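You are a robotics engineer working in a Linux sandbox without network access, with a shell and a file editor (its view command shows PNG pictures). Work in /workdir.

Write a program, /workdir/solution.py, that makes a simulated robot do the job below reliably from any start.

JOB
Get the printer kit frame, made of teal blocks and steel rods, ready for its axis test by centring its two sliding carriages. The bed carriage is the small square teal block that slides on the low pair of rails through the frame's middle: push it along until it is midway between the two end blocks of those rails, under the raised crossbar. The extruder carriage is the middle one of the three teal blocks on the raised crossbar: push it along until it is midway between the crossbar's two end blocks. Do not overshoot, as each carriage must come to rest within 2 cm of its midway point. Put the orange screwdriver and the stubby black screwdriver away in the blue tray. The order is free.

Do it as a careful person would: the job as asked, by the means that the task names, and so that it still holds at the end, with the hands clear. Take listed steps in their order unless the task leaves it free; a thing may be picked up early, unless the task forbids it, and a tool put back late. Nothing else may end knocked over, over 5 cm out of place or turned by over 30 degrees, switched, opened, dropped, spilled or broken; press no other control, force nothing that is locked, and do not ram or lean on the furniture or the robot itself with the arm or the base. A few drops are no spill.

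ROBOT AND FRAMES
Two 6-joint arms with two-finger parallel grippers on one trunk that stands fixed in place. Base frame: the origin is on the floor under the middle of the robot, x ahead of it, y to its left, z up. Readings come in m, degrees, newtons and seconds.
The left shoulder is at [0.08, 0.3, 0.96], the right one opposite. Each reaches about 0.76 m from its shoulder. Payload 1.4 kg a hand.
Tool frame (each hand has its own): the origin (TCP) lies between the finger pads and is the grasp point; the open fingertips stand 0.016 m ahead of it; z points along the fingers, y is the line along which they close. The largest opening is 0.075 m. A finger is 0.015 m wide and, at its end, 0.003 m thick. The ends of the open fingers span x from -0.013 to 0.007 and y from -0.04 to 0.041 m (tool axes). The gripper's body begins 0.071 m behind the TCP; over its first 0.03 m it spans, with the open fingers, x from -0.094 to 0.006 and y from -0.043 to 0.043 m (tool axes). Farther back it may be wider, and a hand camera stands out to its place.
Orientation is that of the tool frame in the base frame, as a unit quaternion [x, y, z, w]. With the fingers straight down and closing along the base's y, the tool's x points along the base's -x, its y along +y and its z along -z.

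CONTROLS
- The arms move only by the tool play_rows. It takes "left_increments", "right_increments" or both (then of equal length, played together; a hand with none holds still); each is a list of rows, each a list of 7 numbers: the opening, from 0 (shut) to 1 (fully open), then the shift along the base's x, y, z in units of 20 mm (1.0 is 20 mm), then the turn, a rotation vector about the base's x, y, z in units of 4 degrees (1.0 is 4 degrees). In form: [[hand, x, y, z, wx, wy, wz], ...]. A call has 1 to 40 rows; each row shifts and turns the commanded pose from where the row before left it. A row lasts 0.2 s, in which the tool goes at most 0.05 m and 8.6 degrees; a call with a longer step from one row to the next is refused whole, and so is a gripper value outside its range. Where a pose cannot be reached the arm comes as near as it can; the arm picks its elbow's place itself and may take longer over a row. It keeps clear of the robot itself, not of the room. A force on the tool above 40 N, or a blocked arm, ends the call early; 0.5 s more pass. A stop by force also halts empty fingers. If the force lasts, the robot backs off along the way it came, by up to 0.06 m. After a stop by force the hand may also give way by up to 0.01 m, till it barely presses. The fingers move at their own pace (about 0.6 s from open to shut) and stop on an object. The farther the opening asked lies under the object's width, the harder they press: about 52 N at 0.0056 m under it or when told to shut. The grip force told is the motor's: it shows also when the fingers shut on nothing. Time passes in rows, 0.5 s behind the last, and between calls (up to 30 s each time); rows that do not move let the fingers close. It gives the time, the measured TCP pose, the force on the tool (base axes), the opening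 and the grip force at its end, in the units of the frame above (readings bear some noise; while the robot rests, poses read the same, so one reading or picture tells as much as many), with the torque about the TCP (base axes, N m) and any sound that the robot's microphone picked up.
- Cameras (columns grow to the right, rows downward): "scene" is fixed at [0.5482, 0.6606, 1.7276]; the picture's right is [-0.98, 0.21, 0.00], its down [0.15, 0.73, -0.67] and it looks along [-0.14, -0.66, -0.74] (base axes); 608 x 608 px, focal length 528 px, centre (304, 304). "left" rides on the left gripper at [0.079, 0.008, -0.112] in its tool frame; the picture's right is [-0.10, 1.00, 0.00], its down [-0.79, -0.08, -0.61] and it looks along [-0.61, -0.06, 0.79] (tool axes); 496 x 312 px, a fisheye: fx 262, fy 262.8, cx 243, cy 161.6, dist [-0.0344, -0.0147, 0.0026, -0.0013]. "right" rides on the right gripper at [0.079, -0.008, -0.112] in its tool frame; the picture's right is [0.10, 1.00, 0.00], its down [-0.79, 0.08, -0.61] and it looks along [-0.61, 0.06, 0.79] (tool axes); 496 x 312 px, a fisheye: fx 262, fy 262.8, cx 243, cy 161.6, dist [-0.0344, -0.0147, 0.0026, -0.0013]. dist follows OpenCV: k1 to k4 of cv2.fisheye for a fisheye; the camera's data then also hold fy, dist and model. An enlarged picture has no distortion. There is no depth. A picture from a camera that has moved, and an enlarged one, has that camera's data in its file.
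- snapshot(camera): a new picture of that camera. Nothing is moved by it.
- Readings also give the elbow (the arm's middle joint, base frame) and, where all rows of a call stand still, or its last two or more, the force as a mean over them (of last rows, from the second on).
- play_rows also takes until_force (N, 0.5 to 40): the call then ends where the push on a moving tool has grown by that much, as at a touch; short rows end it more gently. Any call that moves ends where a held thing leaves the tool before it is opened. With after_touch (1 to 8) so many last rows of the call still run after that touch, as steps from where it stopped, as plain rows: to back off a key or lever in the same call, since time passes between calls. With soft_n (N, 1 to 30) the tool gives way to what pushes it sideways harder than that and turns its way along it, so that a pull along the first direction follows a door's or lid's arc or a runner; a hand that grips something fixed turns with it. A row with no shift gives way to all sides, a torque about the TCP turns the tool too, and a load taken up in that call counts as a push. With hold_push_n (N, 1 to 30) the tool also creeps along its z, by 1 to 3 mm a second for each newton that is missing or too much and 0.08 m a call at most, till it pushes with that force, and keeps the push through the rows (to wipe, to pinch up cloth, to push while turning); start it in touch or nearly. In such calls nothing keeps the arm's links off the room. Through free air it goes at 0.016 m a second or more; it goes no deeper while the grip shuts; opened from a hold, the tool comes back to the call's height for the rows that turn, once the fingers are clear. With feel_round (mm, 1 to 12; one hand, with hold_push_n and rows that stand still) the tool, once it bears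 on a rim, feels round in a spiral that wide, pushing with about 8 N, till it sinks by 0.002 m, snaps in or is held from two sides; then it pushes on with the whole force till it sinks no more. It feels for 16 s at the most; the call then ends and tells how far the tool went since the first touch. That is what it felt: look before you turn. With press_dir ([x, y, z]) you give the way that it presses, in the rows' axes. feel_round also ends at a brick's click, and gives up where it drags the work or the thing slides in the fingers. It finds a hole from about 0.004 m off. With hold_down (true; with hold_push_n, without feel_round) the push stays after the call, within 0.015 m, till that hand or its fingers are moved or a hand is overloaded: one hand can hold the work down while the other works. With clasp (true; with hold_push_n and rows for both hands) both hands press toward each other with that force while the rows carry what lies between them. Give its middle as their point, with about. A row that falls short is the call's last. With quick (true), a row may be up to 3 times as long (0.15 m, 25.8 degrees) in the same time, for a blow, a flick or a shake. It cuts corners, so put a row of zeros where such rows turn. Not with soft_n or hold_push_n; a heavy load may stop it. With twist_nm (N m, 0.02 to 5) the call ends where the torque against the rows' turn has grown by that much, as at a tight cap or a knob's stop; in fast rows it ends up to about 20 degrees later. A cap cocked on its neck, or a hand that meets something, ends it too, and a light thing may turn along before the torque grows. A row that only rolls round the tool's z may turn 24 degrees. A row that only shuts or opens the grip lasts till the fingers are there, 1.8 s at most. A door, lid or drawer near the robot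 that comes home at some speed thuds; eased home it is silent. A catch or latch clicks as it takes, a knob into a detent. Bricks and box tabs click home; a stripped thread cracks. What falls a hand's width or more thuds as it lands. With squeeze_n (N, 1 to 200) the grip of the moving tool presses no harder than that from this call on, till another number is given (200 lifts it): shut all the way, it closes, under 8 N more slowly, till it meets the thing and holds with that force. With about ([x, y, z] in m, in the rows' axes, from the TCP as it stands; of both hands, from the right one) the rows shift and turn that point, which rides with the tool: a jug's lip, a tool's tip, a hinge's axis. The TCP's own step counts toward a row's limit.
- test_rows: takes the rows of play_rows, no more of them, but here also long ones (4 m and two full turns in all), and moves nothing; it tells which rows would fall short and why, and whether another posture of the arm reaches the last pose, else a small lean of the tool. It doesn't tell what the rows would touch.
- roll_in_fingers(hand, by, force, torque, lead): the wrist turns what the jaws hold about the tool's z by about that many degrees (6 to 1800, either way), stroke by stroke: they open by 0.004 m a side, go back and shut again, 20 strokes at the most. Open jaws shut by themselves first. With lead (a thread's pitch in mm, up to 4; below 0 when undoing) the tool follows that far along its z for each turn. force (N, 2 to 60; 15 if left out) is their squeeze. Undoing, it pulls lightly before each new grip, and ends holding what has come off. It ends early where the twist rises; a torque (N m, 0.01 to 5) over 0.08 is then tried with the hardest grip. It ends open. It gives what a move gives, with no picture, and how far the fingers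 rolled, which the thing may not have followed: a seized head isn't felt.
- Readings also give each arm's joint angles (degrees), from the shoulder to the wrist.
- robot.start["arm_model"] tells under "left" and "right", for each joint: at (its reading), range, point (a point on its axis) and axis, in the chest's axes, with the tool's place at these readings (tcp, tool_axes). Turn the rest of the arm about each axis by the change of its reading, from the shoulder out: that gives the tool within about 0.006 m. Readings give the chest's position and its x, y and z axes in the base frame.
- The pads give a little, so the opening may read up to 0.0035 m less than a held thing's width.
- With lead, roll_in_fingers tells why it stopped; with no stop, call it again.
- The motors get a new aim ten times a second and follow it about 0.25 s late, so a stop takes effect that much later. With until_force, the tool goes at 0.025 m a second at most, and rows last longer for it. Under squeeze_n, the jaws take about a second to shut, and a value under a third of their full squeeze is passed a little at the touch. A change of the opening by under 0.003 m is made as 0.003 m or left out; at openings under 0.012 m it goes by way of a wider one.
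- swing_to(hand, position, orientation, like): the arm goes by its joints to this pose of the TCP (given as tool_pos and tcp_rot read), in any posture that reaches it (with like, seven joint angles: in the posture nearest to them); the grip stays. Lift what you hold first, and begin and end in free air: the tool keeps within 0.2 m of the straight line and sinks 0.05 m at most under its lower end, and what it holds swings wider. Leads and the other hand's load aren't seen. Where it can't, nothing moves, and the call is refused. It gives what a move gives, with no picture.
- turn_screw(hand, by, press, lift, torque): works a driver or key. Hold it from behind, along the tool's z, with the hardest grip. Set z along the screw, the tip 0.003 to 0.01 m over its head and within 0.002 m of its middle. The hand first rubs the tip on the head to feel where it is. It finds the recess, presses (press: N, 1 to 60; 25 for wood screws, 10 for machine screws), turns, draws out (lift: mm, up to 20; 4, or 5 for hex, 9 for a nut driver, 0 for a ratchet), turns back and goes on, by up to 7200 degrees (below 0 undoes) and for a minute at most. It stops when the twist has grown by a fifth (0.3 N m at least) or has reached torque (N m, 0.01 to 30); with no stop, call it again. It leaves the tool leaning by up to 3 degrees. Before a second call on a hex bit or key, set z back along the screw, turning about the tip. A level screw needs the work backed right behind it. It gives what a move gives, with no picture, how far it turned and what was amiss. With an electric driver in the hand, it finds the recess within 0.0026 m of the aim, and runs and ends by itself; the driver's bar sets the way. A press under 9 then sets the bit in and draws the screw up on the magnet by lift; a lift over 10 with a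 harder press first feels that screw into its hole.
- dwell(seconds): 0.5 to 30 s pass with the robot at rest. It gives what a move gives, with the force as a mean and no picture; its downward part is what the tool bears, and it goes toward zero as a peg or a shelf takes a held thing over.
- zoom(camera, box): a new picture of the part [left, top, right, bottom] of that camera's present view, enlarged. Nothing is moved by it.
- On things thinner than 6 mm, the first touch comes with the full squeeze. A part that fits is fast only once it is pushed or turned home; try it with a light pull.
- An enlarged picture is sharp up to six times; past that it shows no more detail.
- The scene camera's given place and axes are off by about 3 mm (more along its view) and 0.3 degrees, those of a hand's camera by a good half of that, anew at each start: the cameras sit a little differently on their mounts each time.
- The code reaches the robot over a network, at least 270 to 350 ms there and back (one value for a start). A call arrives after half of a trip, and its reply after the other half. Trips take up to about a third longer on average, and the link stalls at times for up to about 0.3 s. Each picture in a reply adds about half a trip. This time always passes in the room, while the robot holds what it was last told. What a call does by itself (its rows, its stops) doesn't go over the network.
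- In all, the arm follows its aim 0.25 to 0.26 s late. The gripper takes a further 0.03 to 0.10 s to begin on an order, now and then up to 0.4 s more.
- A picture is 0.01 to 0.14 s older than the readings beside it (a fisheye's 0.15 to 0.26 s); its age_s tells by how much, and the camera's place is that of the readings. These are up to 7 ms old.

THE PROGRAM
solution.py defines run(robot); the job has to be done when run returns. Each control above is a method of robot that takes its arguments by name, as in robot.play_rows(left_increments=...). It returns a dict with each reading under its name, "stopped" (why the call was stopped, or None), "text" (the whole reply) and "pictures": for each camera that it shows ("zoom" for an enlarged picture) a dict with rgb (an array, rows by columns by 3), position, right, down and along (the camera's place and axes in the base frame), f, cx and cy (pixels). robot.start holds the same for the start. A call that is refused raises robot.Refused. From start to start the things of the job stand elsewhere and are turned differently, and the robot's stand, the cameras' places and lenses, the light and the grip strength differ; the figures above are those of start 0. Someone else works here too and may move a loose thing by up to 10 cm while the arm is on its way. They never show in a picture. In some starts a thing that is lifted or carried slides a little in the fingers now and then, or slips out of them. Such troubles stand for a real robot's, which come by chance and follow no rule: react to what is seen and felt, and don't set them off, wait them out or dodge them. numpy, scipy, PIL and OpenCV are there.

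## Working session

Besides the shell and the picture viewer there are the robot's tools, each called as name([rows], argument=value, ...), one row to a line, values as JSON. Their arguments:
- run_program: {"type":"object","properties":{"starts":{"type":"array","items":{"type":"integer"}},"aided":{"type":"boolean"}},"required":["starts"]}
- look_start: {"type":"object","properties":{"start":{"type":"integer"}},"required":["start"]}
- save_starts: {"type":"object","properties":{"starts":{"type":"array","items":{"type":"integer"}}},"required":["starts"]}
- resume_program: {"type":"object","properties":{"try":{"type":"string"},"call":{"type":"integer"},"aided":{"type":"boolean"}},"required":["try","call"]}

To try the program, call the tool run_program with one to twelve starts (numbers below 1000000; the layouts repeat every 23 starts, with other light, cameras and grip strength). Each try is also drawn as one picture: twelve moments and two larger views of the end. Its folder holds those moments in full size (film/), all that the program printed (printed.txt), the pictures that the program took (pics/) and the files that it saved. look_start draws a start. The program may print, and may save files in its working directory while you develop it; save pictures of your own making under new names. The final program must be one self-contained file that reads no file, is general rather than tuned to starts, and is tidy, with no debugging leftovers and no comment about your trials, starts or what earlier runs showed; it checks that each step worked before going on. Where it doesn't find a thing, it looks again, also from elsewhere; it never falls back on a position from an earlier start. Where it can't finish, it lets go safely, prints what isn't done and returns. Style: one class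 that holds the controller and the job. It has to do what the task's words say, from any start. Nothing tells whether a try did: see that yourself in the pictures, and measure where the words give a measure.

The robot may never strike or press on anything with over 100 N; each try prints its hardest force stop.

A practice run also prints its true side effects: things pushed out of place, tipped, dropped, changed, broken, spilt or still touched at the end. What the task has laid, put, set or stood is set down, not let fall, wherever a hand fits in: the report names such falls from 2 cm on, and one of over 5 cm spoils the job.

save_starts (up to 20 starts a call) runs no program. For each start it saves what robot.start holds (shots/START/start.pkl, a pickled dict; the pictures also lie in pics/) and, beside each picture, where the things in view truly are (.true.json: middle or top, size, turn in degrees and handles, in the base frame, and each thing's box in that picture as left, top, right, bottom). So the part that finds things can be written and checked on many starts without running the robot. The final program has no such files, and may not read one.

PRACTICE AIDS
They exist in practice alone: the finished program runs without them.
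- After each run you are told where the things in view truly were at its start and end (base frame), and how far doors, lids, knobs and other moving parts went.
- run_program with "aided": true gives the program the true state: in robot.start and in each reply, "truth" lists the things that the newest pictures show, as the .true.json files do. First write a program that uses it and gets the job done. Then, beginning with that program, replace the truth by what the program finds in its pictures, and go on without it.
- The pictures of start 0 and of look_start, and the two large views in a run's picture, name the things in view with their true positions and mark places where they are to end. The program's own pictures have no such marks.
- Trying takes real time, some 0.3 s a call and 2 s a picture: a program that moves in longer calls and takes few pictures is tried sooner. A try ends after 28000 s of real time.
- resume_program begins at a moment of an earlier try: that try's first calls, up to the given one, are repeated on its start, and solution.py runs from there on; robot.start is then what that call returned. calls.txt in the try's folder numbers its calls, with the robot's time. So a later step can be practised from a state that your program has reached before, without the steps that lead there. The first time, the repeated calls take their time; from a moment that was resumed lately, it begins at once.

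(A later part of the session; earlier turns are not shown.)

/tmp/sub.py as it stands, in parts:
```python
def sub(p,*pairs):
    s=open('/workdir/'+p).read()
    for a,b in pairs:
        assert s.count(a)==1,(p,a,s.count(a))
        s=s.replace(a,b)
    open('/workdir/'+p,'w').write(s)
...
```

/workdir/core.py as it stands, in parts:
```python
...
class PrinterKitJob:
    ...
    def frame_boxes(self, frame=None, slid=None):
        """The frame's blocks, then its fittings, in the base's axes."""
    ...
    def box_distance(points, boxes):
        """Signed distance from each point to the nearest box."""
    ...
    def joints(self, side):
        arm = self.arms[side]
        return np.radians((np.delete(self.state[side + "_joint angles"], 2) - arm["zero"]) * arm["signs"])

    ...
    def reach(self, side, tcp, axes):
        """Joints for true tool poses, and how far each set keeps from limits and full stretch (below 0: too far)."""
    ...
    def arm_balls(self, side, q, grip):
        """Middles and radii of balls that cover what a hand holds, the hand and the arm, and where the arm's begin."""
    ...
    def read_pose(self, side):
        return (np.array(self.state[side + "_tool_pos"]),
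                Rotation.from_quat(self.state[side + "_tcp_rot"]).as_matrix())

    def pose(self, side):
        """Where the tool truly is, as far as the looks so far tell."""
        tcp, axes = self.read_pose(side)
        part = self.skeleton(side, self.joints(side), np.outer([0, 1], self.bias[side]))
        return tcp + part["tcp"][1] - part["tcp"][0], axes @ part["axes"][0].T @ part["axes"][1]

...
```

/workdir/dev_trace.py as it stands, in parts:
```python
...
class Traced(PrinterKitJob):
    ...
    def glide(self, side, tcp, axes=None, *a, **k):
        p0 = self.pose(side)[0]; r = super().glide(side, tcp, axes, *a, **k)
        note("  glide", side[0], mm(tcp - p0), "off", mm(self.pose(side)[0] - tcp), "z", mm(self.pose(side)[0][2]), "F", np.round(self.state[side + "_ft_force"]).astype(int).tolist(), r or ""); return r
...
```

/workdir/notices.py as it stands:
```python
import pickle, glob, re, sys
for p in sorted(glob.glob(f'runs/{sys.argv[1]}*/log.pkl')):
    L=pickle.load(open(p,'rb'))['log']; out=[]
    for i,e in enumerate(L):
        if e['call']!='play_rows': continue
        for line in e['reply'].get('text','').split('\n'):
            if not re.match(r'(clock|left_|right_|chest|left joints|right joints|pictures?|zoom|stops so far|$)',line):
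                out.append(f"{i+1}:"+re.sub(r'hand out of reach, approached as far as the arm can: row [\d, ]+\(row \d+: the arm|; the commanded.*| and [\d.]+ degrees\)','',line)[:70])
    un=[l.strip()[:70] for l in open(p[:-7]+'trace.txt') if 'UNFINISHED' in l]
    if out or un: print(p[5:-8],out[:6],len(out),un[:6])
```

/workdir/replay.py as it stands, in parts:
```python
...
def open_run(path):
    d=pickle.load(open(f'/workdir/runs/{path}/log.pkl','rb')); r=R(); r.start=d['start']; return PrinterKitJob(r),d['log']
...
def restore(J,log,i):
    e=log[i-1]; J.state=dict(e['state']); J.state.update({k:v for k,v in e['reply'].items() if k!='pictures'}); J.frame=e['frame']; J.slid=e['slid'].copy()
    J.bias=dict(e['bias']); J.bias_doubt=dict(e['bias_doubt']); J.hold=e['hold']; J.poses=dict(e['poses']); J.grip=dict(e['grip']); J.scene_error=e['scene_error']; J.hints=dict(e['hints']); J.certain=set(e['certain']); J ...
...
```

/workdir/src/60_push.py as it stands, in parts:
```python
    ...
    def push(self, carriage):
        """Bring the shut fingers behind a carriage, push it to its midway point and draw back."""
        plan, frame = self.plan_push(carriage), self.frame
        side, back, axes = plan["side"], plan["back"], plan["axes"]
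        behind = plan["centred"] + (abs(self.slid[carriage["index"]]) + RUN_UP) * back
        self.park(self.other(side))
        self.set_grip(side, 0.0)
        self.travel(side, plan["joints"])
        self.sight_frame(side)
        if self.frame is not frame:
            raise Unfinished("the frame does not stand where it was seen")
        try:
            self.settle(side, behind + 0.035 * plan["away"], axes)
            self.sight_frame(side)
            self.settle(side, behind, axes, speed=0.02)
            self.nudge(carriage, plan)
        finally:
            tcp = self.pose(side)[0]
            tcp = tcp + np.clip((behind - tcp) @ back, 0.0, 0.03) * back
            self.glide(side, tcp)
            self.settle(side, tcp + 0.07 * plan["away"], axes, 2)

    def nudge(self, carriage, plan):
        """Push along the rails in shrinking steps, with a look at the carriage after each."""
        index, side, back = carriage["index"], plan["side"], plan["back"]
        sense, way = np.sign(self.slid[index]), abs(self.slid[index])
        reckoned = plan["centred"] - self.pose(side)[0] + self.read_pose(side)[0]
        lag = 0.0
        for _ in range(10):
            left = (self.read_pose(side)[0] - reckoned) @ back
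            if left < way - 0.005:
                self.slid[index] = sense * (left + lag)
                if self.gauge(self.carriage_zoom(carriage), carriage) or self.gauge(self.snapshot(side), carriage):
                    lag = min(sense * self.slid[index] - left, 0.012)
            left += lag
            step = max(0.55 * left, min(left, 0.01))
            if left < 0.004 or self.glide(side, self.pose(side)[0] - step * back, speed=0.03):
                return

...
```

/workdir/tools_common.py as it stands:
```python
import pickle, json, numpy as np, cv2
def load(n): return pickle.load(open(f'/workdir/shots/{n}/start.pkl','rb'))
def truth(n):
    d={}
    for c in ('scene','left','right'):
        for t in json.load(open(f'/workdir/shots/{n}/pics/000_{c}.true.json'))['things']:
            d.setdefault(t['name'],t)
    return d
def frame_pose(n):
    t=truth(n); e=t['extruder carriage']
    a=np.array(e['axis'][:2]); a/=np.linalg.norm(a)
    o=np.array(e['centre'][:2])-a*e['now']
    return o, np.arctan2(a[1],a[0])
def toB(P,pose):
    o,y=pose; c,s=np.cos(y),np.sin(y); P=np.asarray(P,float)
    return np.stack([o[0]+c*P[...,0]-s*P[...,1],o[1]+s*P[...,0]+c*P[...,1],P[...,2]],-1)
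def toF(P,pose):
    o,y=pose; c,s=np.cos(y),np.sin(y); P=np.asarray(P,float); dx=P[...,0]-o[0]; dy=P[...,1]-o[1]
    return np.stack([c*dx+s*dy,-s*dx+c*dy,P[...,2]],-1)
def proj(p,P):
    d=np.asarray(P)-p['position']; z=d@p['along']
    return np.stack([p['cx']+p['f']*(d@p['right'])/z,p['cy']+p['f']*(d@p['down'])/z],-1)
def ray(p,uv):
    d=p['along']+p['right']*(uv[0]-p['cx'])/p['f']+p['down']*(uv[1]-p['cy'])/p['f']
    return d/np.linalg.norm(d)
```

```bash
cd /workdir && export OMP_NUM_THREADS=1 && cat > /tmp/tj.py <<'E'
import sys; sys.path.insert(0,'/workdir')
from replay import *
for name,rng in (('029_start284',range(12,24)),('028_start252',range(12,32))):
    J,log=open_run(name); s='left'; cmd=None
    for i in range(1,rng[-1]+1):
        e=log[i-1]
        if s+'_increments' not in e['args']: continue
        if cmd is None:
            st=J.robot.start; cmd=[np.array(st[s+'_tool_pos']),Rotation.from_quat(st[s+'_tcp_rot']).as_matrix()]
        for r in np.array(e['args'][s+'_increments']): cmd=[cmd[0]+r[1:4]*.02,Rotation.from_rotvec(r[4:]*4,degrees=True).as_matrix()@cmd[1]]
        if i not in rng: continue
        restore(J,log,i); q=J.joints(s); b=J.bias[s]; J.bias[s]=np.zeros(9); qc=J.reach(s,*cmd)[0][0]; J.bias[s]=b
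        boxes=J.frame_boxes(); balls,radii,hand=J.arm_balls(s,q[None],0.)
        d=np.stack([J.box_distance(balls[0],boxes[[k]])-radii for k in range(len(boxes))],1)
        def m(sl,off):
            x=d[sl].copy(); 
            if off==0: x[:,0]=9
            a,k=np.unravel_index(x.argmin(),x.shape); return f'{x.min()*1000:4.0f} b{a+off} x{k}'
        print(name[9:],i,'lead',((cmd[0]-J.read_pose(s)[0])*1000).round(),'dq',np.degrees(qc-q).round(1),'bend %.2f cmd %.2f'%(q[2]-J.arms[s]['crank'],qc[2]-J.arms[s]['crank']),'z %.0f'%(J.pose(s)[0][2]*1000),'|',m(slice(0,24),0),'|',m(slice(24,hand),24),'|',m(slice(hand,None),hand))
E
python3 /tmp/tj.py
```

```text
284 12 lead [-2.  2. -8.] dq [ 0.2  0.6  0.3 -0.2  0.4 -0.1] bend 1.22 cmd 1.22 z 845 |    0 b3 x26 |   24 b35 x2 |  117 b46 x14
284 13 lead [ 3. -9. -3.] dq [-0.6  1.3 -0.6 -1.8  0.4 -0.8] bend 0.90 cmd 0.89 z 840 |   -4 b3 x26 |   23 b35 x2 |   77 b46 x14
284 15 lead [  2. -10.  -3.] dq [-0.5  1.  -0.4 -1.8  0.6 -0.7] bend 0.62 cmd 0.61 z 840 |   -4 b3 x26 |   23 b29 x2 |   55 b46 x14
284 17 lead [  2. -10.  -4.] dq [-0.6  1.2 -0.7 -1.7  0.6 -0.7] bend 0.46 cmd 0.45 z 840 |   -3 b3 x26 |   24 b26 x2 |   47 b46 x14
284 19 lead [  9. -12.  18.] dq [-0.6 -1.1  1.  -4.1  0.5 -0.6] bend 0.22 cmd 0.23 z 818 |  -11 b4 x26 |    7 b26 x2 |   40 b46 x14
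284 21 lead [-20.  11. -42.] dq [0.4 1.6 1.  5.3 0.4 0.6] bend 0.68 cmd 0.70 z 880 |   36 b1 x26 |   40 b45 x32 |   65 b46 x14
284 22 lead [-8.  4. -3.] dq [ 0.3 -0.6  0.4  2.1  0.1  0.6] bend 0.99 cmd 1.00 z 841 |   -4 b3 x26 |   29 b32 x2 |   92 b46 x14
284 23 lead [ 2.  0. 10.] dq [ 0.2 -1.1  0.3 -0.4  0.1 -0.2] bend 1.01 cmd 1.02 z 870 |   26 b3 x26 |   55 b32 x2 |   98 b46 x14
252 12 lead [ 2.  1. -4.] dq [ 0.1  0.8 -0.3 -0.7  0.   0.1] bend 1.14 cmd 1.14 z 844 |    0 b3 x26 |   31 b35 x2 |  109 b46 x14
252 13 lead [ 4. -8. -3.] dq [-0.5  0.9  0.2 -2.8  0.2 -0.9] bend 0.75 cmd 0.76 z 843 |   -1 b3 x26 |   32 b35 x2 |   67 b46 x14
252 15 lead [ 3. -9. -4.] dq [-0.6  0.7  0.6 -2.8  0.2 -1. ] bend 0.38 cmd 0.40 z 844 |    1 b3 x26 |   34 b29 x2 |   47 b46 x14
252 17 lead [  6. -10.   9.] dq [-0.5  0.3 -1.2 -1.   0.2 -0.7] bend 0.02 cmd 0.00 z 831 |  -11 b0 x26 |   21 b26 x2 |   42 b46 x14
252 19 lead [  7. -14.  -4.] dq [-0.8  1.1 -1.2  0.7  0.  -0.9] bend 0.02 cmd 0.00 z 844 |   -0 b3 x26 |   31 b26 x2 |   42 b46 x14
252 21 lead [  8. -16. -17.] dq [-1.   3.1 -3.2  2.2  0.1 -0.9] bend 0.06 cmd 0.00 z 858 |   13 b3 x26 |   42 b26 x2 |   44 b46 x14
252 23 lead [ 12. -19. -25.] dq [-1.1  3.3 -2.1  1.2 -0.  -0.9] bend 0.04 cmd 0.00 z 865 |   20 b3 x26 |   39 b45 x4 |   45 b46 x14
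252 26 lead [ 24. -25.  -4.] dq [-1.2  2.  -1.9 -0.6 -0.  -1.1] bend 0.03 cmd 0.00 z 844 |   -0 b3 x26 |   33 b26 x2 |   44 b46 x14
252 29 lead [ 22. -14.   2.] dq [ -0.5  16.4 -33.4  16.9  -0.1  -0.5] bend 0.63 cmd 0.05 z 838 |   -6 b3 x26 |   25 b26 x2 |   50 b46 x14
252 30 lead [ 21. -14.   9.] dq [ -0.5   8.4 -17.6   9.   -0.1  -0.4] bend 0.81 cmd 0.50 z 903 |   59 b3 x26 |   36 b45 x16 |   76 b46 x14
252 31 lead [ 23. -15.  11.] dq [ -0.6   8.6 -18.4   9.2  -0.4  -0.5] bend 0.81 cmd 0.49 z 907 |   63 b1 x26 |   37 b45 x16 |   79 b46 x14
```

```bash
cd /workdir && python3 - <<'E'
import sys; sys.path.insert(0,'/tmp')
from sub import *
sub('src/60_push.py',('step * back, speed=0.03)','step * back, speed=0.5 * step)'),('            self.glide(side, tcp)\n','            self.glide(side, tcp, speed=0.012)\n'),
 ('"""Push along the rails in shrinking steps, with a look at the carriage after each."""','"""Push along the rails in ever shorter and slower steps, with a look at the carriage after each."""'))
E
./build.sh dev_log.py dev_trace.py && grep -n "0.5 \* step\|speed=0.012" solution.py | cut -c1-130; rm -rf /tmp/src_v11 && cp -r src /tmp/src_v11
```

```text
1198:            self.glide(side, tcp, speed=0.012)
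1215:            if left < 0.004 or self.glide(side, self.pose(side)[0] - step * back, speed=0.5 * step):
```

run_program(starts=[300,302,303,307,311,314,317,321,301,310])

```text
start 300: the program ran to its end; ended at 283 s after 136 calls; force stops 0; side effects: none; picture: runs/030_start300/film.png
truly, at the start (base frame, m): black stubby screwdriver middle [0.544, -0.218, 0.753], turned -45.0 degrees; finished parts tray middle [0.244, 0.108, 0.754], turned 141.0 degrees; orange screwdriver middle [0.438, -0.113, 0.748], turned -45.0 degrees; bed carriage middle [0.667, 0.047, 0.824], slid to -0.075 (shut -0.125, open 0.12); extruder carriage middle [0.775, 0.076, 1.031], slid to 0.1 (shut -0.085, open 0.115); teal hex driver middle [0.356, 0.295, 0.747], turned -122.0 degrees; orange pulley bag middle [0.377, 0.333, 0.751], turned -44.0 degrees; spare nut bag middle [0.335, 0.261, 0.749], turned -45.0 degrees; long screw bag middle [0.48, 0.337, 0.75], turned -45.0 degrees; steel nut bag middle [0.466, 0.18, 0.752], turned -45.0 degrees; inner tension screw middle [0.527, 0.161, 0.821], turned to 0.0 degrees (shut 0.0, open 1080.0); inner tension plunger middle [0.532, 0.156, 0.821], slid to 0.0 (shut 0.0, open 0.002); print spatula middle [0.34, 0.463, 0.776], turned -155.0 degrees; long black screw middle [0.553, 0.363, 0.743], turned -46.0 degrees; motor screw bag middle [0.54, 0.423, 0.75], turned -45.0 degrees; filament offcut middle [0.569, 0.279, 0.741], turned -45.0 degrees
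truly, at the end (base frame, m): black stubby screwdriver middle [0.271, 0.124, 0.757], turned 124.0 degrees; finished parts tray middle [0.244, 0.108, 0.754], turned 141.0 degrees; orange screwdriver middle [0.244, 0.115, 0.752], turned 97.0 degrees; bed carriage middle [0.723, -0.003, 0.824], slid to -0.0004 (shut -0.125, open 0.12); extruder carriage middle [0.715, 0.016, 1.029], slid to 0.0154 (shut -0.085, open 0.115); plate cleaner spray trigger middle [0.205, 0.714, 0.92], turned to -0.0 degrees (shut 0.0, open 20.0); plate cleaner spray middle [0.223, 0.739, 0.852], turned 55.0 degrees; long screw tray middle [0.117, 0.767, 0.75], turned -41.0 degrees; guide book cover middle [0.346, 0.555, 0.767], turned to -0.0 degrees (shut 0.0, open 175.0); white tool tray middle [0.359, 0.579, 0.767], turned -52.0 degrees; short screw tray middle [0.165, 0.827, 0.75], turned -48.0 degrees; print spatula middle [0.34, 0.463, 0.776], turned -155.0 degrees; teal screwdriver middle [0.406, 0.534, 0.781], turned -168.0 degrees; small nut tray middle [0.116, 0.905, 0.75], turned -43.0 degrees; orange pulley bag middle [0.377, 0.333, 0.751], turned -44.0 degrees; spare nut bag middle [0.335, 0.261, 0.749], turned -45.0 degrees
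truly, parts that move: bed carriage slides from -125 (shut) to 120 (open) mm: -75 at the start, -75 to -0.4 on the way, -0.4 at the end; extruder carriage slides from -85 (shut) to 115 (open) mm: 100 at the start, 15.4 to 100 on the way, 15.4 at the end; inner tension screw turns from 0 (shut) to 1080 (open) degrees: 0 at the start, 0 to 0 on the way, 0 at the end; inner tension plunger slides from 0 (shut) to 2 (open) mm: 0 at the start, 0 to 0 on the way, 0 at the end; plate cleaner spray trigger turns from 0 (shut) to 20 (open) degrees: -0 at the start, -0 to -0 on the way, -0 at the end; guide book cover turns from 0 (shut) to 175 (open) degrees: -0 at the start, -0 to -0 on the way, -0 at the end; outer tension plunger slides from 0 (shut) to 2 (open) mm: 0 at the start, 0 to 0 on the way, 0 at the end; outer tension screw turns from 0 (shut) to 1080 (open) degrees: 0 at the start, 0 to 0 on the way, 0 at the end
Both carriages are centred and both screwdrivers lie in the blue tray.

start 302: the program ran to its end; ended at 315 s after 151 calls; force stops 0; side effects: none; picture: runs/030_start302/film.png
truly, at the start (base frame, m): black stubby screwdriver middle [0.544, -0.218, 0.753], turned -45.0 degrees; finished parts tray middle [0.234, 0.186, 0.754], turned -119.0 degrees; orange screwdriver middle [0.438, -0.113, 0.748], turned -45.0 degrees; bed carriage middle [0.667, 0.047, 0.824], slid to -0.075 (shut -0.125, open 0.12); extruder carriage middle [0.775, 0.076, 1.031], slid to 0.1 (shut -0.085, open 0.115); teal hex driver middle [0.356, 0.295, 0.747], turned -122.0 degrees; orange pulley bag middle [0.377, 0.333, 0.751], turned -44.0 degrees; spare nut bag middle [0.335, 0.261, 0.749], turned -45.0 degrees; long screw bag middle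 [0.48, 0.337, 0.75], turned -45.0 degrees; steel nut bag middle [0.466, 0.18, 0.752], turned -45.0 degrees; print spatula middle [0.34, 0.463, 0.776], turned -155.0 degrees; inner tension plunger middle [0.532, 0.156, 0.821], slid to 0.0 (shut 0.0, open 0.002); long black screw middle [0.553, 0.363, 0.743], turned -46.0 degrees; motor screw bag middle [0.54, 0.423, 0.75], turned -45.0 degrees; filament offcut middle [0.569, 0.279, 0.741], turned -45.0 degrees; short black screw middle [0.377, 0.111, 0.744], turned 123.0 degrees
truly, at the end (base frame, m): black stubby screwdriver middle [0.266, 0.216, 0.757], turned -15.0 degrees; finished parts tray middle [0.238, 0.188, 0.754], turned -118.0 degrees; orange screwdriver middle [0.231, 0.189, 0.752], turned 105.0 degrees; bed carriage middle [0.724, -0.004, 0.824], slid to 0.0011 (shut -0.125, open 0.12); extruder carriage middle [0.71, 0.012, 1.029], slid to 0.0088 (shut -0.085, open 0.115); guide book cover middle [0.346, 0.555, 0.767], turned to -0.0 degrees (shut 0.0, open 175.0); white tool tray middle [0.359, 0.579, 0.767], turned -52.0 degrees; print spatula middle [0.34, 0.463, 0.776], turned -155.0 degrees
truly, parts that move: bed carriage slides from -125 (shut) to 120 (open) mm: -75 at the start, -75 to 1.1 on the way, 1.1 at the end; extruder carriage slides from -85 (shut) to 115 (open) mm: 100 at the start, 8.8 to 100 on the way, 8.8 at the end; inner tension plunger slides from 0 (shut) to 2 (open) mm: 0 at the start, 0 to 0 on the way, 0 at the end; guide book cover turns from 0 (shut) to 175 (open) degrees: -0 at the start, -0 to -0 on the way, -0 at the end; tape lock slides from 0 (shut) to 7 (open) mm: 0 at the start, 0 to 0 on the way, 0 at the end; pliers handle turns from 0 (shut) to 24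 (open) degrees: -0 at the start, -0 to -0 on the way, -0 at the end; outer tension plunger slides from 0 (shut) to 2 (open) mm: 0 at the start, 0 to 0 on the way, 0 at the end; inner tension screw turns from 0 (shut) to 1080 (open) degrees: 0 at the start, 0 to 0 on the way, 0 at the end
Both carriages are centred and both screwdrivers lie in the blue tray.

start 303: the program ran to its end; ended at 299 s after 143 calls; force stops 0; side effects: none; picture: runs/030_start303/film.png
truly, at the start (base frame, m): black stubby screwdriver middle [0.544, -0.218, 0.753], turned -45.0 degrees; finished parts tray middle [0.264, 0.15, 0.754], turned 0.0 degrees; orange screwdriver middle [0.438, -0.113, 0.748], turned -45.0 degrees; bed carriage middle [0.667, 0.047, 0.824], slid to -0.075 (shut -0.125, open 0.12); extruder carriage middle [0.775, 0.076, 1.031], slid to 0.1 (shut -0.085, open 0.115); teal hex driver middle [0.356, 0.295, 0.747], turned -122.0 degrees; orange pulley bag middle [0.377, 0.333, 0.751], turned -44.0 degrees; spare nut bag middle [0.335, 0.261, 0.749], turned -45.0 degrees; long screw bag middle [0.48, 0.337, 0.75], turned -45.0 degrees; steel nut bag middle [0.466, 0.18, 0.752], turned -45.0 degrees; inner tension screw middle [0.527, 0.161, 0.821], turned to 0.0 degrees (shut 0.0, open 1080.0); inner tension plunger middle [0.532, 0.156, 0.821], slid to 0.0 (shut 0.0, open 0.002); print spatula middle [0.34, 0.463, 0.776], turned -155.0 degrees; long black screw middle [0.553, 0.363, 0.743], turned -46.0 degrees; motor screw bag middle [0.54, 0.423, 0.75], turned -45.0 degrees; filament offcut middle [0.569, 0.279, 0.741], turned -45.0 degrees
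truly, at the end (base frame, m): black stubby screwdriver middle [0.294, 0.15, 0.757], turned 59.0 degrees; finished parts tray middle [0.265, 0.15, 0.754], turned 0.0 degrees; orange screwdriver middle [0.267, 0.157, 0.752], turned 42.0 degrees; bed carriage middle [0.724, -0.004, 0.824], slid to 0.0013 (shut -0.125, open 0.12); extruder carriage middle [0.711, 0.012, 1.029], slid to 0.0093 (shut -0.085, open 0.115); guide book cover middle [0.346, 0.555, 0.767], turned to -0.0 degrees (shut 0.0, open 175.0); white tool tray middle [0.359, 0.579, 0.767], turned -52.0 degrees; print spatula middle [0.34, 0.463, 0.776], turned -155.0 degrees; teal screwdriver middle [0.406, 0.534, 0.781], turned -168.0 degrees; orange pulley bag middle [0.377, 0.333, 0.751], turned -44.0 degrees
truly, parts that move: bed carriage slides from -125 (shut) to 120 (open) mm: -75 at the start, -75 to 1.3 on the way, 1.3 at the end; extruder carriage slides from -85 (shut) to 115 (open) mm: 100 at the start, 9.3 to 100 on the way, 9.3 at the end; inner tension screw turns from 0 (shut) to 1080 (open) degrees: 0 at the start, 0 to 0 on the way, 0 at the end; inner tension plunger slides from 0 (shut) to 2 (open) mm: 0 at the start, 0 to 0 on the way, 0 at the end; guide book cover turns from 0 (shut) to 175 (open) degrees: -0 at the start, -0 to -0 on the way, -0 at the end; tape lock slides from 0 (shut) to 7 (open) mm: 0 at the start, 0 to 0 on the way, 0 at the end; pliers handle turns from 0 (shut) to 24 (open) degrees: -0 at the start, -0 to -0 on the way, -0 at the end; outer tension plunger slides from 0 (shut) to 2 (open) mm: 0 at the start, 0 to 0 on the way, 0 at the end
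Both carriages are centred and both screwdrivers lie in the blue tray.

start 307: the program ran to its end; ended at 301 s after 146 calls; force stops 0; side effects: none; picture: runs/030_start307/film.png
truly, at the start (base frame, m): black stubby screwdriver middle [0.544, -0.218, 0.753], turned -45.0 degrees; finished parts tray middle [0.216, 0.161, 0.754], turned -135.0 degrees; orange screwdriver middle [0.438, -0.113, 0.748], turned -45.0 degrees; bed carriage middle [0.667, 0.047, 0.824], slid to -0.075 (shut -0.125, open 0.12); extruder carriage middle [0.775, 0.076, 1.031], slid to 0.1 (shut -0.085, open 0.115); teal hex driver middle [0.356, 0.295, 0.747], turned -122.0 degrees; orange pulley bag middle [0.377, 0.333, 0.751], turned -44.0 degrees; spare nut bag middle [0.335, 0.261, 0.749], turned -45.0 degrees; long screw bag middle [0.48, 0.337, 0.75], turned -45.0 degrees; steel nut bag middle [0.466, 0.18, 0.752], turned -45.0 degrees; inner tension screw middle [0.527, 0.161, 0.821], turned to 0.0 degrees (shut 0.0, open 1080.0); print spatula middle [0.34, 0.463, 0.776], turned -155.0 degrees; inner tension plunger middle [0.532, 0.156, 0.821], slid to 0.0 (shut 0.0, open 0.002); long black screw middle [0.553, 0.363, 0.743], turned -46.0 degrees; motor screw bag middle [0.54, 0.423, 0.75], turned -45.0 degrees; filament offcut middle [0.569, 0.279, 0.741], turned -45.0 degrees
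truly, at the end (base frame, m): black stubby screwdriver middle [0.224, 0.139, 0.757], turned 10.0 degrees; finished parts tray middle [0.215, 0.159, 0.754], turned -135.0 degrees; orange screwdriver middle [0.223, 0.167, 0.752], turned -2.0 degrees; bed carriage middle [0.722, -0.003, 0.824], slid to -0.0007 (shut -0.125, open 0.12); extruder carriage middle [0.711, 0.012, 1.029], slid to 0.0098 (shut -0.085, open 0.115); guide book cover middle [0.346, 0.555, 0.767], turned to -0.0 degrees (shut 0.0, open 175.0); white tool tray middle [0.359, 0.579, 0.767], turned -52.0 degrees; print spatula middle [0.34, 0.463, 0.776], turned -155.0 degrees
truly, parts that move: bed carriage slides from -125 (shut) to 120 (open) mm: -75 at the start, -75 to -0.7 on the way, -0.7 at the end; extruder carriage slides from -85 (shut) to 115 (open) mm: 100 at the start, 9.8 to 100 on the way, 9.8 at the end; inner tension screw turns from 0 (shut) to 1080 (open) degrees: 0 at the start, 0 to 0 on the way, 0 at the end; inner tension plunger slides from 0 (shut) to 2 (open) mm: 0 at the start, 0 to 0 on the way, 0 at the end; guide book cover turns from 0 (shut) to 175 (open) degrees: -0 at the start, -0 to -0 on the way, -0 at the end; tape lock slides from 0 (shut) to 7 (open) mm: 0 at the start, 0 to 0 on the way, 0 at the end; pliers handle turns from 0 (shut) to 24 (open) degrees: -0 at the start, -0 to -0 on the way, -0 at the end; outer tension plunger slides from 0 (shut) to 2 (open) mm: 0 at the start, 0 to 0 on the way, 0 at the end
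Both carriages are centred and both screwdrivers lie in the blue tray.

start 311: the program ran to its end; ended at 301 s after 145 calls; force stops 0; side effects: none; picture: runs/030_start311/film.png
truly, at the start (base frame, m): black stubby screwdriver middle [0.544, -0.218, 0.753], turned -45.0 degrees; finished parts tray middle [0.303, 0.054, 0.754], turned 142.0 degrees; orange screwdriver middle [0.438, -0.113, 0.748], turned -45.0 degrees; bed carriage middle [0.667, 0.047, 0.824], slid to -0.075 (shut -0.125, open 0.12); extruder carriage middle [0.775, 0.076, 1.031], slid to 0.1 (shut -0.085, open 0.115); teal hex driver middle [0.356, 0.295, 0.747], turned -122.0 degrees; orange pulley bag middle [0.377, 0.333, 0.751], turned -44.0 degrees; spare nut bag middle [0.335, 0.261, 0.749], turned -45.0 degrees; long screw bag middle [0.48, 0.337, 0.75], turned -45.0 degrees; steel nut bag middle [0.466, 0.18, 0.752], turned -45.0 degrees; inner tension screw middle [0.527, 0.161, 0.821], turned to 0.0 degrees (shut 0.0, open 1080.0); inner tension plunger middle [0.532, 0.156, 0.821], slid to 0.0 (shut 0.0, open 0.002); print spatula middle [0.34, 0.463, 0.776], turned -155.0 degrees; long black screw middle [0.553, 0.363, 0.743], turned -46.0 degrees; motor screw bag middle [0.54, 0.423, 0.75], turned -45.0 degrees; filament offcut middle [0.569, 0.279, 0.741], turned -45.0 degrees
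truly, at the end (base frame, m): black stubby screwdriver middle [0.322, 0.039, 0.757], turned 16.0 degrees; finished parts tray middle [0.303, 0.052, 0.754], turned 141.0 degrees; orange screwdriver middle [0.301, 0.069, 0.752], turned 12.0 degrees; bed carriage middle [0.724, -0.004, 0.824], slid to 0.0008 (shut -0.125, open 0.12); extruder carriage middle [0.712, 0.013, 1.029], slid to 0.0104 (shut -0.085, open 0.115); orange pulley bag middle [0.377, 0.333, 0.751], turned -44.0 degrees
truly, parts that move: bed carriage slides from -125 (shut) to 120 (open) mm: -75 at the start, -75 to 0.8 on the way, 0.8 at the end; extruder carriage slides from -85 (shut) to 115 (open) mm: 100 at the start, 10.4 to 100 on the way, 10.4 at the end; inner tension screw turns from 0 (shut) to 1080 (open) degrees: 0 at the start, 0 to 0 on the way, 0 at the end; inner tension plunger slides from 0 (shut) to 2 (open) mm: 0 at the start, 0 to 0 on the way, 0 at the end; guide book cover turns from 0 (shut) to 175 (open) degrees: -0 at the start, -0 to -0 on the way, -0 at the end; tape lock slides from 0 (shut) to 7 (open) mm: 0 at the start, 0 to 0 on the way, 0 at the end; pliers handle turns from 0 (shut) to 24 (open) degrees: -0 at the start, -0 to -0 on the way, -0 at the end; outer tension plunger slides from 0 (shut) to 2 (open) mm: 0 at the start, 0 to 0 on the way, 0 at the end
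Both carriages are centred and both screwdrivers lie in the blue tray.

start 314: the program ran to its end; ended at 351 s after 151 calls; force stops 0; side effects: none; picture: runs/030_start314/film.png
truly, at the start (base frame, m): black stubby screwdriver middle [0.544, -0.218, 0.753], turned -45.0 degrees; finished parts tray middle [0.303, 0.079, 0.754], turned -51.0 degrees; orange screwdriver middle [0.438, -0.113, 0.748], turned -45.0 degrees; bed carriage middle [0.667, 0.047, 0.824], slid to -0.075 (shut -0.125, open 0.12); extruder carriage middle [0.775, 0.076, 1.031], slid to 0.1 (shut -0.085, open 0.115); teal hex driver middle [0.356, 0.295, 0.747], turned -122.0 degrees; orange pulley bag middle [0.377, 0.333, 0.751], turned -44.0 degrees; spare nut bag middle [0.335, 0.261, 0.749], turned -45.0 degrees; long screw bag middle [0.48, 0.337, 0.75], turned -45.0 degrees; steel nut bag middle [0.466, 0.18, 0.752], turned -45.0 degrees; outer tension screw middle [0.539, 0.175, 0.821], turned to 0.0 degrees (shut 0.0, open 1080.0); inner tension screw middle [0.527, 0.161, 0.821], turned to 0.0 degrees (shut 0.0, open 1080.0); print spatula middle [0.34, 0.463, 0.776], turned -155.0 degrees; outer tension plunger middle [0.544, 0.17, 0.821], slid to 0.0 (shut 0.0, open 0.002); inner tension plunger middle [0.532, 0.156, 0.821], slid to 0.0 (shut 0.0, open 0.002); long black screw middle [0.553, 0.363, 0.743], turned -46.0 degrees
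truly, at the end (base frame, m): black stubby screwdriver middle [0.32, 0.054, 0.757], turned 9.0 degrees; finished parts tray middle [0.302, 0.075, 0.754], turned -51.0 degrees; orange screwdriver middle [0.308, 0.086, 0.752], turned -2.0 degrees; bed carriage middle [0.724, -0.004, 0.824], slid to 0.0015 (shut -0.125, open 0.12); extruder carriage middle [0.712, 0.013, 1.029], slid to 0.0104 (shut -0.085, open 0.115); orange pulley bag middle [0.377, 0.333, 0.751], turned -44.0 degrees
truly, parts that move: bed carriage slides from -125 (shut) to 120 (open) mm: -75 at the start, -75 to 1.5 on the way, 1.5 at the end; extruder carriage slides from -85 (shut) to 115 (open) mm: 100 at the start, 10.4 to 100 on the way, 10.4 at the end; outer tension screw turns from 0 (shut) to 1080 (open) degrees: 0 at the start, 0 to 0 on the way, 0 at the end; inner tension screw turns from 0 (shut) to 1080 (open) degrees: 0 at the start, 0 to 0 on the way, 0 at the end; outer tension plunger slides from 0 (shut) to 2 (open) mm: 0 at the start, 0 to 0 on the way, 0 at the end; inner tension plunger slides from 0 (shut) to 2 (open) mm: 0 at the start, 0 to 0 on the way, 0 at the end; guide book cover turns from 0 (shut) to 175 (open) degrees: -0 at the start, -0 to -0 on the way, -0 at the end; tape lock slides from 0 (shut) to 7 (open) mm: 0 at the start, 0 to 0 on the way, 0 at the end
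Both carriages are centred and both screwdrivers lie in the blue tray.

start 317: the program ran to its end; ended at 357 s after 173 calls; force stops 1, the hardest at 40 N; side effects: none; picture: runs/030_start317/film.png
truly, at the start (base frame, m): black stubby screwdriver middle [0.544, -0.218, 0.753], turned -45.0 degrees; finished parts tray middle [0.262, 0.076, 0.754], turned -19.0 degrees; orange screwdriver middle [0.438, -0.113, 0.748], turned -45.0 degrees; bed carriage middle [0.667, 0.047, 0.824], slid to -0.075 (shut -0.125, open 0.12); extruder carriage middle [0.775, 0.076, 1.031], slid to 0.1 (shut -0.085, open 0.115); teal hex driver middle [0.356, 0.295, 0.747], turned -122.0 degrees; orange pulley bag middle [0.377, 0.333, 0.751], turned -44.0 degrees; spare nut bag middle [0.335, 0.261, 0.749], turned -45.0 degrees; long screw bag middle [0.48, 0.337, 0.75], turned -45.0 degrees; steel nut bag middle [0.466, 0.18, 0.752], turned -45.0 degrees; inner tension screw middle [0.527, 0.161, 0.821], turned to 0.0 degrees (shut 0.0, open 1080.0); inner tension plunger middle [0.532, 0.156, 0.821], slid to 0.0 (shut 0.0, open 0.002); print spatula middle [0.34, 0.463, 0.776], turned -155.0 degrees; long black screw middle [0.553, 0.363, 0.743], turned -46.0 degrees; filament offcut middle [0.569, 0.279, 0.741], turned -45.0 degrees; motor screw bag middle [0.54, 0.423, 0.75], turned -45.0 degrees
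truly, at the end (base frame, m): black stubby screwdriver middle [0.255, 0.103, 0.757], turned 17.0 degrees; finished parts tray middle [0.262, 0.074, 0.754], turned -19.0 degrees; orange screwdriver middle [0.263, 0.072, 0.752], turned -156.0 degrees; bed carriage middle [0.723, -0.003, 0.824], slid to -0.0003 (shut -0.125, open 0.12); extruder carriage middle [0.711, 0.012, 1.029], slid to 0.0092 (shut -0.085, open 0.115); orange pulley bag middle [0.377, 0.333, 0.751], turned -44.0 degrees; spare nut bag middle [0.335, 0.261, 0.749], turned -45.0 degrees
truly, parts that move: bed carriage slides from -125 (shut) to 120 (open) mm: -75 at the start, -75 to -0.3 on the way, -0.3 at the end; extruder carriage slides from -85 (shut) to 115 (open) mm: 100 at the start, 9.2 to 100 on the way, 9.2 at the end; inner tension screw turns from 0 (shut) to 1080 (open) degrees: 0 at the start, 0 to 0 on the way, 0 at the end; inner tension plunger slides from 0 (shut) to 2 (open) mm: 0 at the start, 0 to 0 on the way, 0 at the end; guide book cover turns from 0 (shut) to 175 (open) degrees: -0 at the start, -0 to -0 on the way, -0 at the end; tape lock slides from 0 (shut) to 7 (open) mm: 0 at the start, 0 to 0 on the way, 0 at the end; pliers handle turns from 0 (shut) to 24 (open) degrees: -0 at the start, -0 to -0 on the way, -0 at the end; outer tension plunger slides from 0 (shut) to 2 (open) mm: 0 at the start, 0 to 0 on the way, 0 at the end
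   STOP 88 stopped in row 1 (left hand): the force on the tool passed its limit at 40 N (the readings are from after the stop); the commanded pose is now the measured one
Both carriages are centred and both screwdrivers lie in the blue tray.

start 321: the program ran to its end; ended at 292 s after 144 calls; force stops 0; side effects: none; picture: runs/030_start321/film.png
truly, at the start (base frame, m): black stubby screwdriver middle [0.544, -0.218, 0.753], turned -45.0 degrees; finished parts tray middle [0.262, 0.142, 0.754], turned -97.0 degrees; orange screwdriver middle [0.438, -0.113, 0.748], turned -45.0 degrees; bed carriage middle [0.667, 0.047, 0.824], slid to -0.075 (shut -0.125, open 0.12); extruder carriage middle [0.775, 0.076, 1.031], slid to 0.1 (shut -0.085, open 0.115); teal hex driver middle [0.356, 0.295, 0.747], turned -122.0 degrees; orange pulley bag middle [0.377, 0.333, 0.751], turned -44.0 degrees; spare nut bag middle [0.335, 0.261, 0.749], turned -45.0 degrees; long screw bag middle [0.48, 0.337, 0.75], turned -45.0 degrees; steel nut bag middle [0.466, 0.18, 0.752], turned -45.0 degrees; inner tension screw middle [0.527, 0.161, 0.821], turned to 0.0 degrees (shut 0.0, open 1080.0); inner tension plunger middle [0.532, 0.156, 0.821], slid to 0.0 (shut 0.0, open 0.002); print spatula middle [0.34, 0.463, 0.776], turned -155.0 degrees; long black screw middle [0.553, 0.363, 0.743], turned -46.0 degrees; motor screw bag middle [0.54, 0.423, 0.75], turned -45.0 degrees; filament offcut middle [0.569, 0.279, 0.741], turned -45.0 degrees
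truly, at the end (base frame, m): black stubby screwdriver middle [0.291, 0.137, 0.757], turned 59.0 degrees; finished parts tray middle [0.262, 0.142, 0.754], turned -97.0 degrees; orange screwdriver middle [0.265, 0.148, 0.752], turned 41.0 degrees; bed carriage middle [0.726, -0.006, 0.824], slid to 0.0038 (shut -0.125, open 0.12); extruder carriage middle [0.712, 0.013, 1.029], slid to 0.0105 (shut -0.085, open 0.115); white tool tray middle [0.359, 0.579, 0.767], turned -52.0 degrees
truly, parts that move: bed carriage slides from -125 (shut) to 120 (open) mm: -75 at the start, -75 to 3.8 on the way, 3.8 at the end; extruder carriage slides from -85 (shut) to 115 (open) mm: 100 at the start, 10.5 to 100 on the way, 10.5 at the end; inner tension screw turns from 0 (shut) to 1080 (open) degrees: 0 at the start, 0 to 0 on the way, 0 at the end; inner tension plunger slides from 0 (shut) to 2 (open) mm: 0 at the start, 0 to 0 on the way, 0 at the end; guide book cover turns from 0 (shut) to 175 (open) degrees: -0 at the start, -0 to -0 on the way, -0 at the end; tape lock slides from 0 (shut) to 7 (open) mm: 0 at the start, 0 to 0 on the way, 0 at the end; pliers handle turns from 0 (shut) to 24 (open) degrees: -0 at the start, -0 to -0 on the way, -0 at the end; outer tension plunger slides from 0 (shut) to 2 (open) mm: 0 at the start, 0 to 0 on the way, 0 at the end
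Both carriages are centred and both screwdrivers lie in the blue tray.

start 301: the program ran to its end; ended at 549 s after 212 calls; force stops 0; side effects: none; picture: runs/030_start301/film.png
truly, at the start (base frame, m): black stubby screwdriver middle [0.23, -0.539, 0.753], turned -90.0 degrees; finished parts tray middle [0.265, 0.02, 0.754], turned 54.0 degrees; orange screwdriver middle [0.23, -0.389, 0.748], turned -90.0 degrees; bed carriage middle [0.505, -0.439, 0.824], slid to -0.075 (shut -0.125, open 0.12); extruder carriage middle [0.602, -0.494, 1.031], slid to 0.1 (shut -0.085, open 0.115); gantry motor lead middle [0.336, -0.479, 0.867]; tape lock middle [0.265, -0.821, 0.754], slid to 0.0 (shut 0.0, open 0.007); plate cleaner spray trigger middle [0.65, 0.36, 0.92], turned to -0.0 degrees (shut 0.0, open 20.0); gantry cable bundle middle [0.389, -0.507, 0.75], turned -94.0 degrees; maroon nut driver middle [0.4, -0.772, 0.758], turned -46.0 degrees; tape measure middle [0.261, -0.854, 0.754], turned -162.0 degrees; large hex key middle [0.427, -0.638, 0.743], turned -70.0 degrees; tape hook middle [0.255, -0.876, 0.754], slid to -0.0 (shut 0.0, open 0.5); plate cleaner spray middle [0.68, 0.365, 0.852], turned 10.0 degrees; guide book cover middle [0.637, 0.148, 0.767], turned to -0.0 degrees (shut 0.0, open 175.0); long screw tray middle [0.625, 0.46, 0.75], turned -86.0 degrees
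truly, at the end (base frame, m): black stubby screwdriver middle [0.283, 0.04, 0.757], turned 104.0 degrees; finished parts tray middle [0.269, 0.02, 0.754], turned 54.0 degrees; orange screwdriver middle [0.256, 0.009, 0.752], turned -87.0 degrees; bed carriage middle [0.509, -0.512, 0.824], slid to -0.0017 (shut -0.125, open 0.12); extruder carriage middle [0.512, -0.494, 1.029], slid to 0.0102 (shut -0.085, open 0.115); gantry motor lead middle [0.336, -0.478, 0.867]; gantry cable bundle middle [0.389, -0.507, 0.75], turned -94.0 degrees; tape measure middle [0.261, -0.854, 0.754], turned -162.0 degrees; maroon nut driver middle [0.4, -0.772, 0.758], turned -46.0 degrees; large hex key middle [0.427, -0.638, 0.743], turned -70.0 degrees; cross gantry middle [0.492, -0.507, 1.027], slid to -0.002 (shut -0.1, open 0.1)
truly, parts that move: bed carriage slides from -125 (shut) to 120 (open) mm: -75 at the start, -75 to -1.7 on the way, -1.7 at the end; extruder carriage slides from -85 (shut) to 115 (open) mm: 100 at the start, 10.2 to 100 on the way, 10.2 at the end; tape lock slides from 0 (shut) to 7 (open) mm: 0 at the start, 0 to 0 on the way, 0 at the end; plate cleaner spray trigger turns from 0 (shut) to 20 (open) degrees: -0 at the start, -0 to -0 on the way, -0 at the end; tape hook slides from 0 (shut) to 500 (open) mm: -0 at the start, -0 to -0 on the way, -0 at the end; guide book cover turns from 0 (shut) to 175 (open) degrees: -0 at the start, -0 to -0 on the way, -0 at the end; feed key slides from 0 (shut) to 2 (open) mm: -0 at the start, -0 to -0 on the way, -0 at the end; heat key slides from 0 (shut) to 2 (open) mm: -0 at the start, -0 to -0 on the way, -0 at the end
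Both carriages are centred and both screwdrivers lie in the blue tray.

start 310: the program ran to its end; ended at 312 s after 146 calls; force stops 0; side effects: none; picture: runs/030_start310/film.png
truly, at the start (base frame, m): black stubby screwdriver middle [0.544, -0.148, 0.753], turned -45.0 degrees; finished parts tray middle [0.239, 0.249, 0.754], turned 116.0 degrees; orange screwdriver middle [0.438, -0.042, 0.748], turned -45.0 degrees; bed carriage middle [0.667, 0.118, 0.824], slid to -0.075 (shut -0.125, open 0.12); extruder carriage middle [0.775, 0.147, 1.031], slid to 0.1 (shut -0.085, open 0.115); teal hex driver middle [0.356, 0.366, 0.747], turned -122.0 degrees; spare nut bag middle [0.335, 0.332, 0.749], turned -45.0 degrees; steel nut bag middle [0.466, 0.25, 0.752], turned -45.0 degrees; inner tension screw middle [0.527, 0.232, 0.821], turned to 0.0 degrees (shut 0.0, open 1080.0); outer tension screw middle [0.539, 0.245, 0.821], turned to 0.0 degrees (shut 0.0, open 1080.0); inner tension plunger middle [0.532, 0.227, 0.821], slid to 0.0 (shut 0.0, open 0.002); orange pulley bag middle [0.377, 0.403, 0.751], turned -44.0 degrees; outer tension plunger middle [0.544, 0.24, 0.821], slid to 0.0 (shut 0.0, open 0.002); short black screw middle [0.377, 0.181, 0.744], turned 123.0 degrees; long screw bag middle [0.48, 0.407, 0.75], turned -45.0 degrees; filament offcut middle [0.569, 0.35, 0.741], turned -45.0 degrees
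truly, at the end (base frame, m): black stubby screwdriver middle [0.238, 0.227, 0.757], turned -8.0 degrees; finished parts tray middle [0.237, 0.245, 0.754], turned 116.0 degrees; orange screwdriver middle [0.247, 0.261, 0.752], turned -22.0 degrees; bed carriage middle [0.724, 0.066, 0.824], slid to 0.0018 (shut -0.125, open 0.12); extruder carriage middle [0.713, 0.085, 1.029], slid to 0.0126 (shut -0.085, open 0.115); guide book cover middle [0.346, 0.625, 0.767], turned to -0.0 degrees (shut 0.0, open 175.0); print spatula middle [0.34, 0.534, 0.776], turned -155.0 degrees; white tool tray middle [0.359, 0.649, 0.767], turned -52.0 degrees; orange pulley bag middle [0.377, 0.403, 0.751], turned -44.0 degrees; spare nut bag middle [0.335, 0.332, 0.749], turned -45.0 degrees
truly, parts that move: bed carriage slides from -125 (shut) to 120 (open) mm: -75 at the start, -75 to 1.8 on the way, 1.8 at the end; extruder carriage slides from -85 (shut) to 115 (open) mm: 100 at the start, 12.6 to 100 on the way, 12.6 at the end; inner tension screw turns from 0 (shut) to 1080 (open) degrees: 0 at the start, 0 to 0 on the way, 0 at the end; outer tension screw turns from 0 (shut) to 1080 (open) degrees: 0 at the start, 0 to 0 on the way, 0 at the end; inner tension plunger slides from 0 (shut) to 2 (open) mm: 0 at the start, 0 to 0 on the way, 0 at the end; outer tension plunger slides from 0 (shut) to 2 (open) mm: 0 at the start, 0 to 0 on the way, 0 at the end; guide book cover turns from 0 (shut) to 175 (open) degrees: -0 at the start, -0 to -0 on the way, -0 at the end; pliers handle turns from 0 (shut) to 24 (open) degrees: -0 at the start, -0 to -0 on the way, -0 at the end
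Both carriages are centred and both screwdrivers lie in the blue tray.
```

```bash
cd /workdir && python3 notices.py 030 2>&1 | cut -c1-220 | head -60
```

```text
030_start301 [] 0 ['90 UNFINISHED it kept being found elsewhere', '93 UNFINISHED it lies too near other things', '96 UNFINISHED it lies too near other things', '105 UNFINISHED it lies too near other things', '108 UNFINIS
030_start314 [] 0 ['68 UNFINISHED it kept being found elsewhere']
030_start317 ['88:stopped in row 1 (left hand): the force on the tool passed its limit a'] 1 ['73 UNFINISHED it kept being found elsewhere', '89 UNFINISHED the left arm was stopped (stopped in row 1 (left hand): ', '89 U
030_start321 ['21:left  is stretched; short by 0.003 m'] 1 []
```

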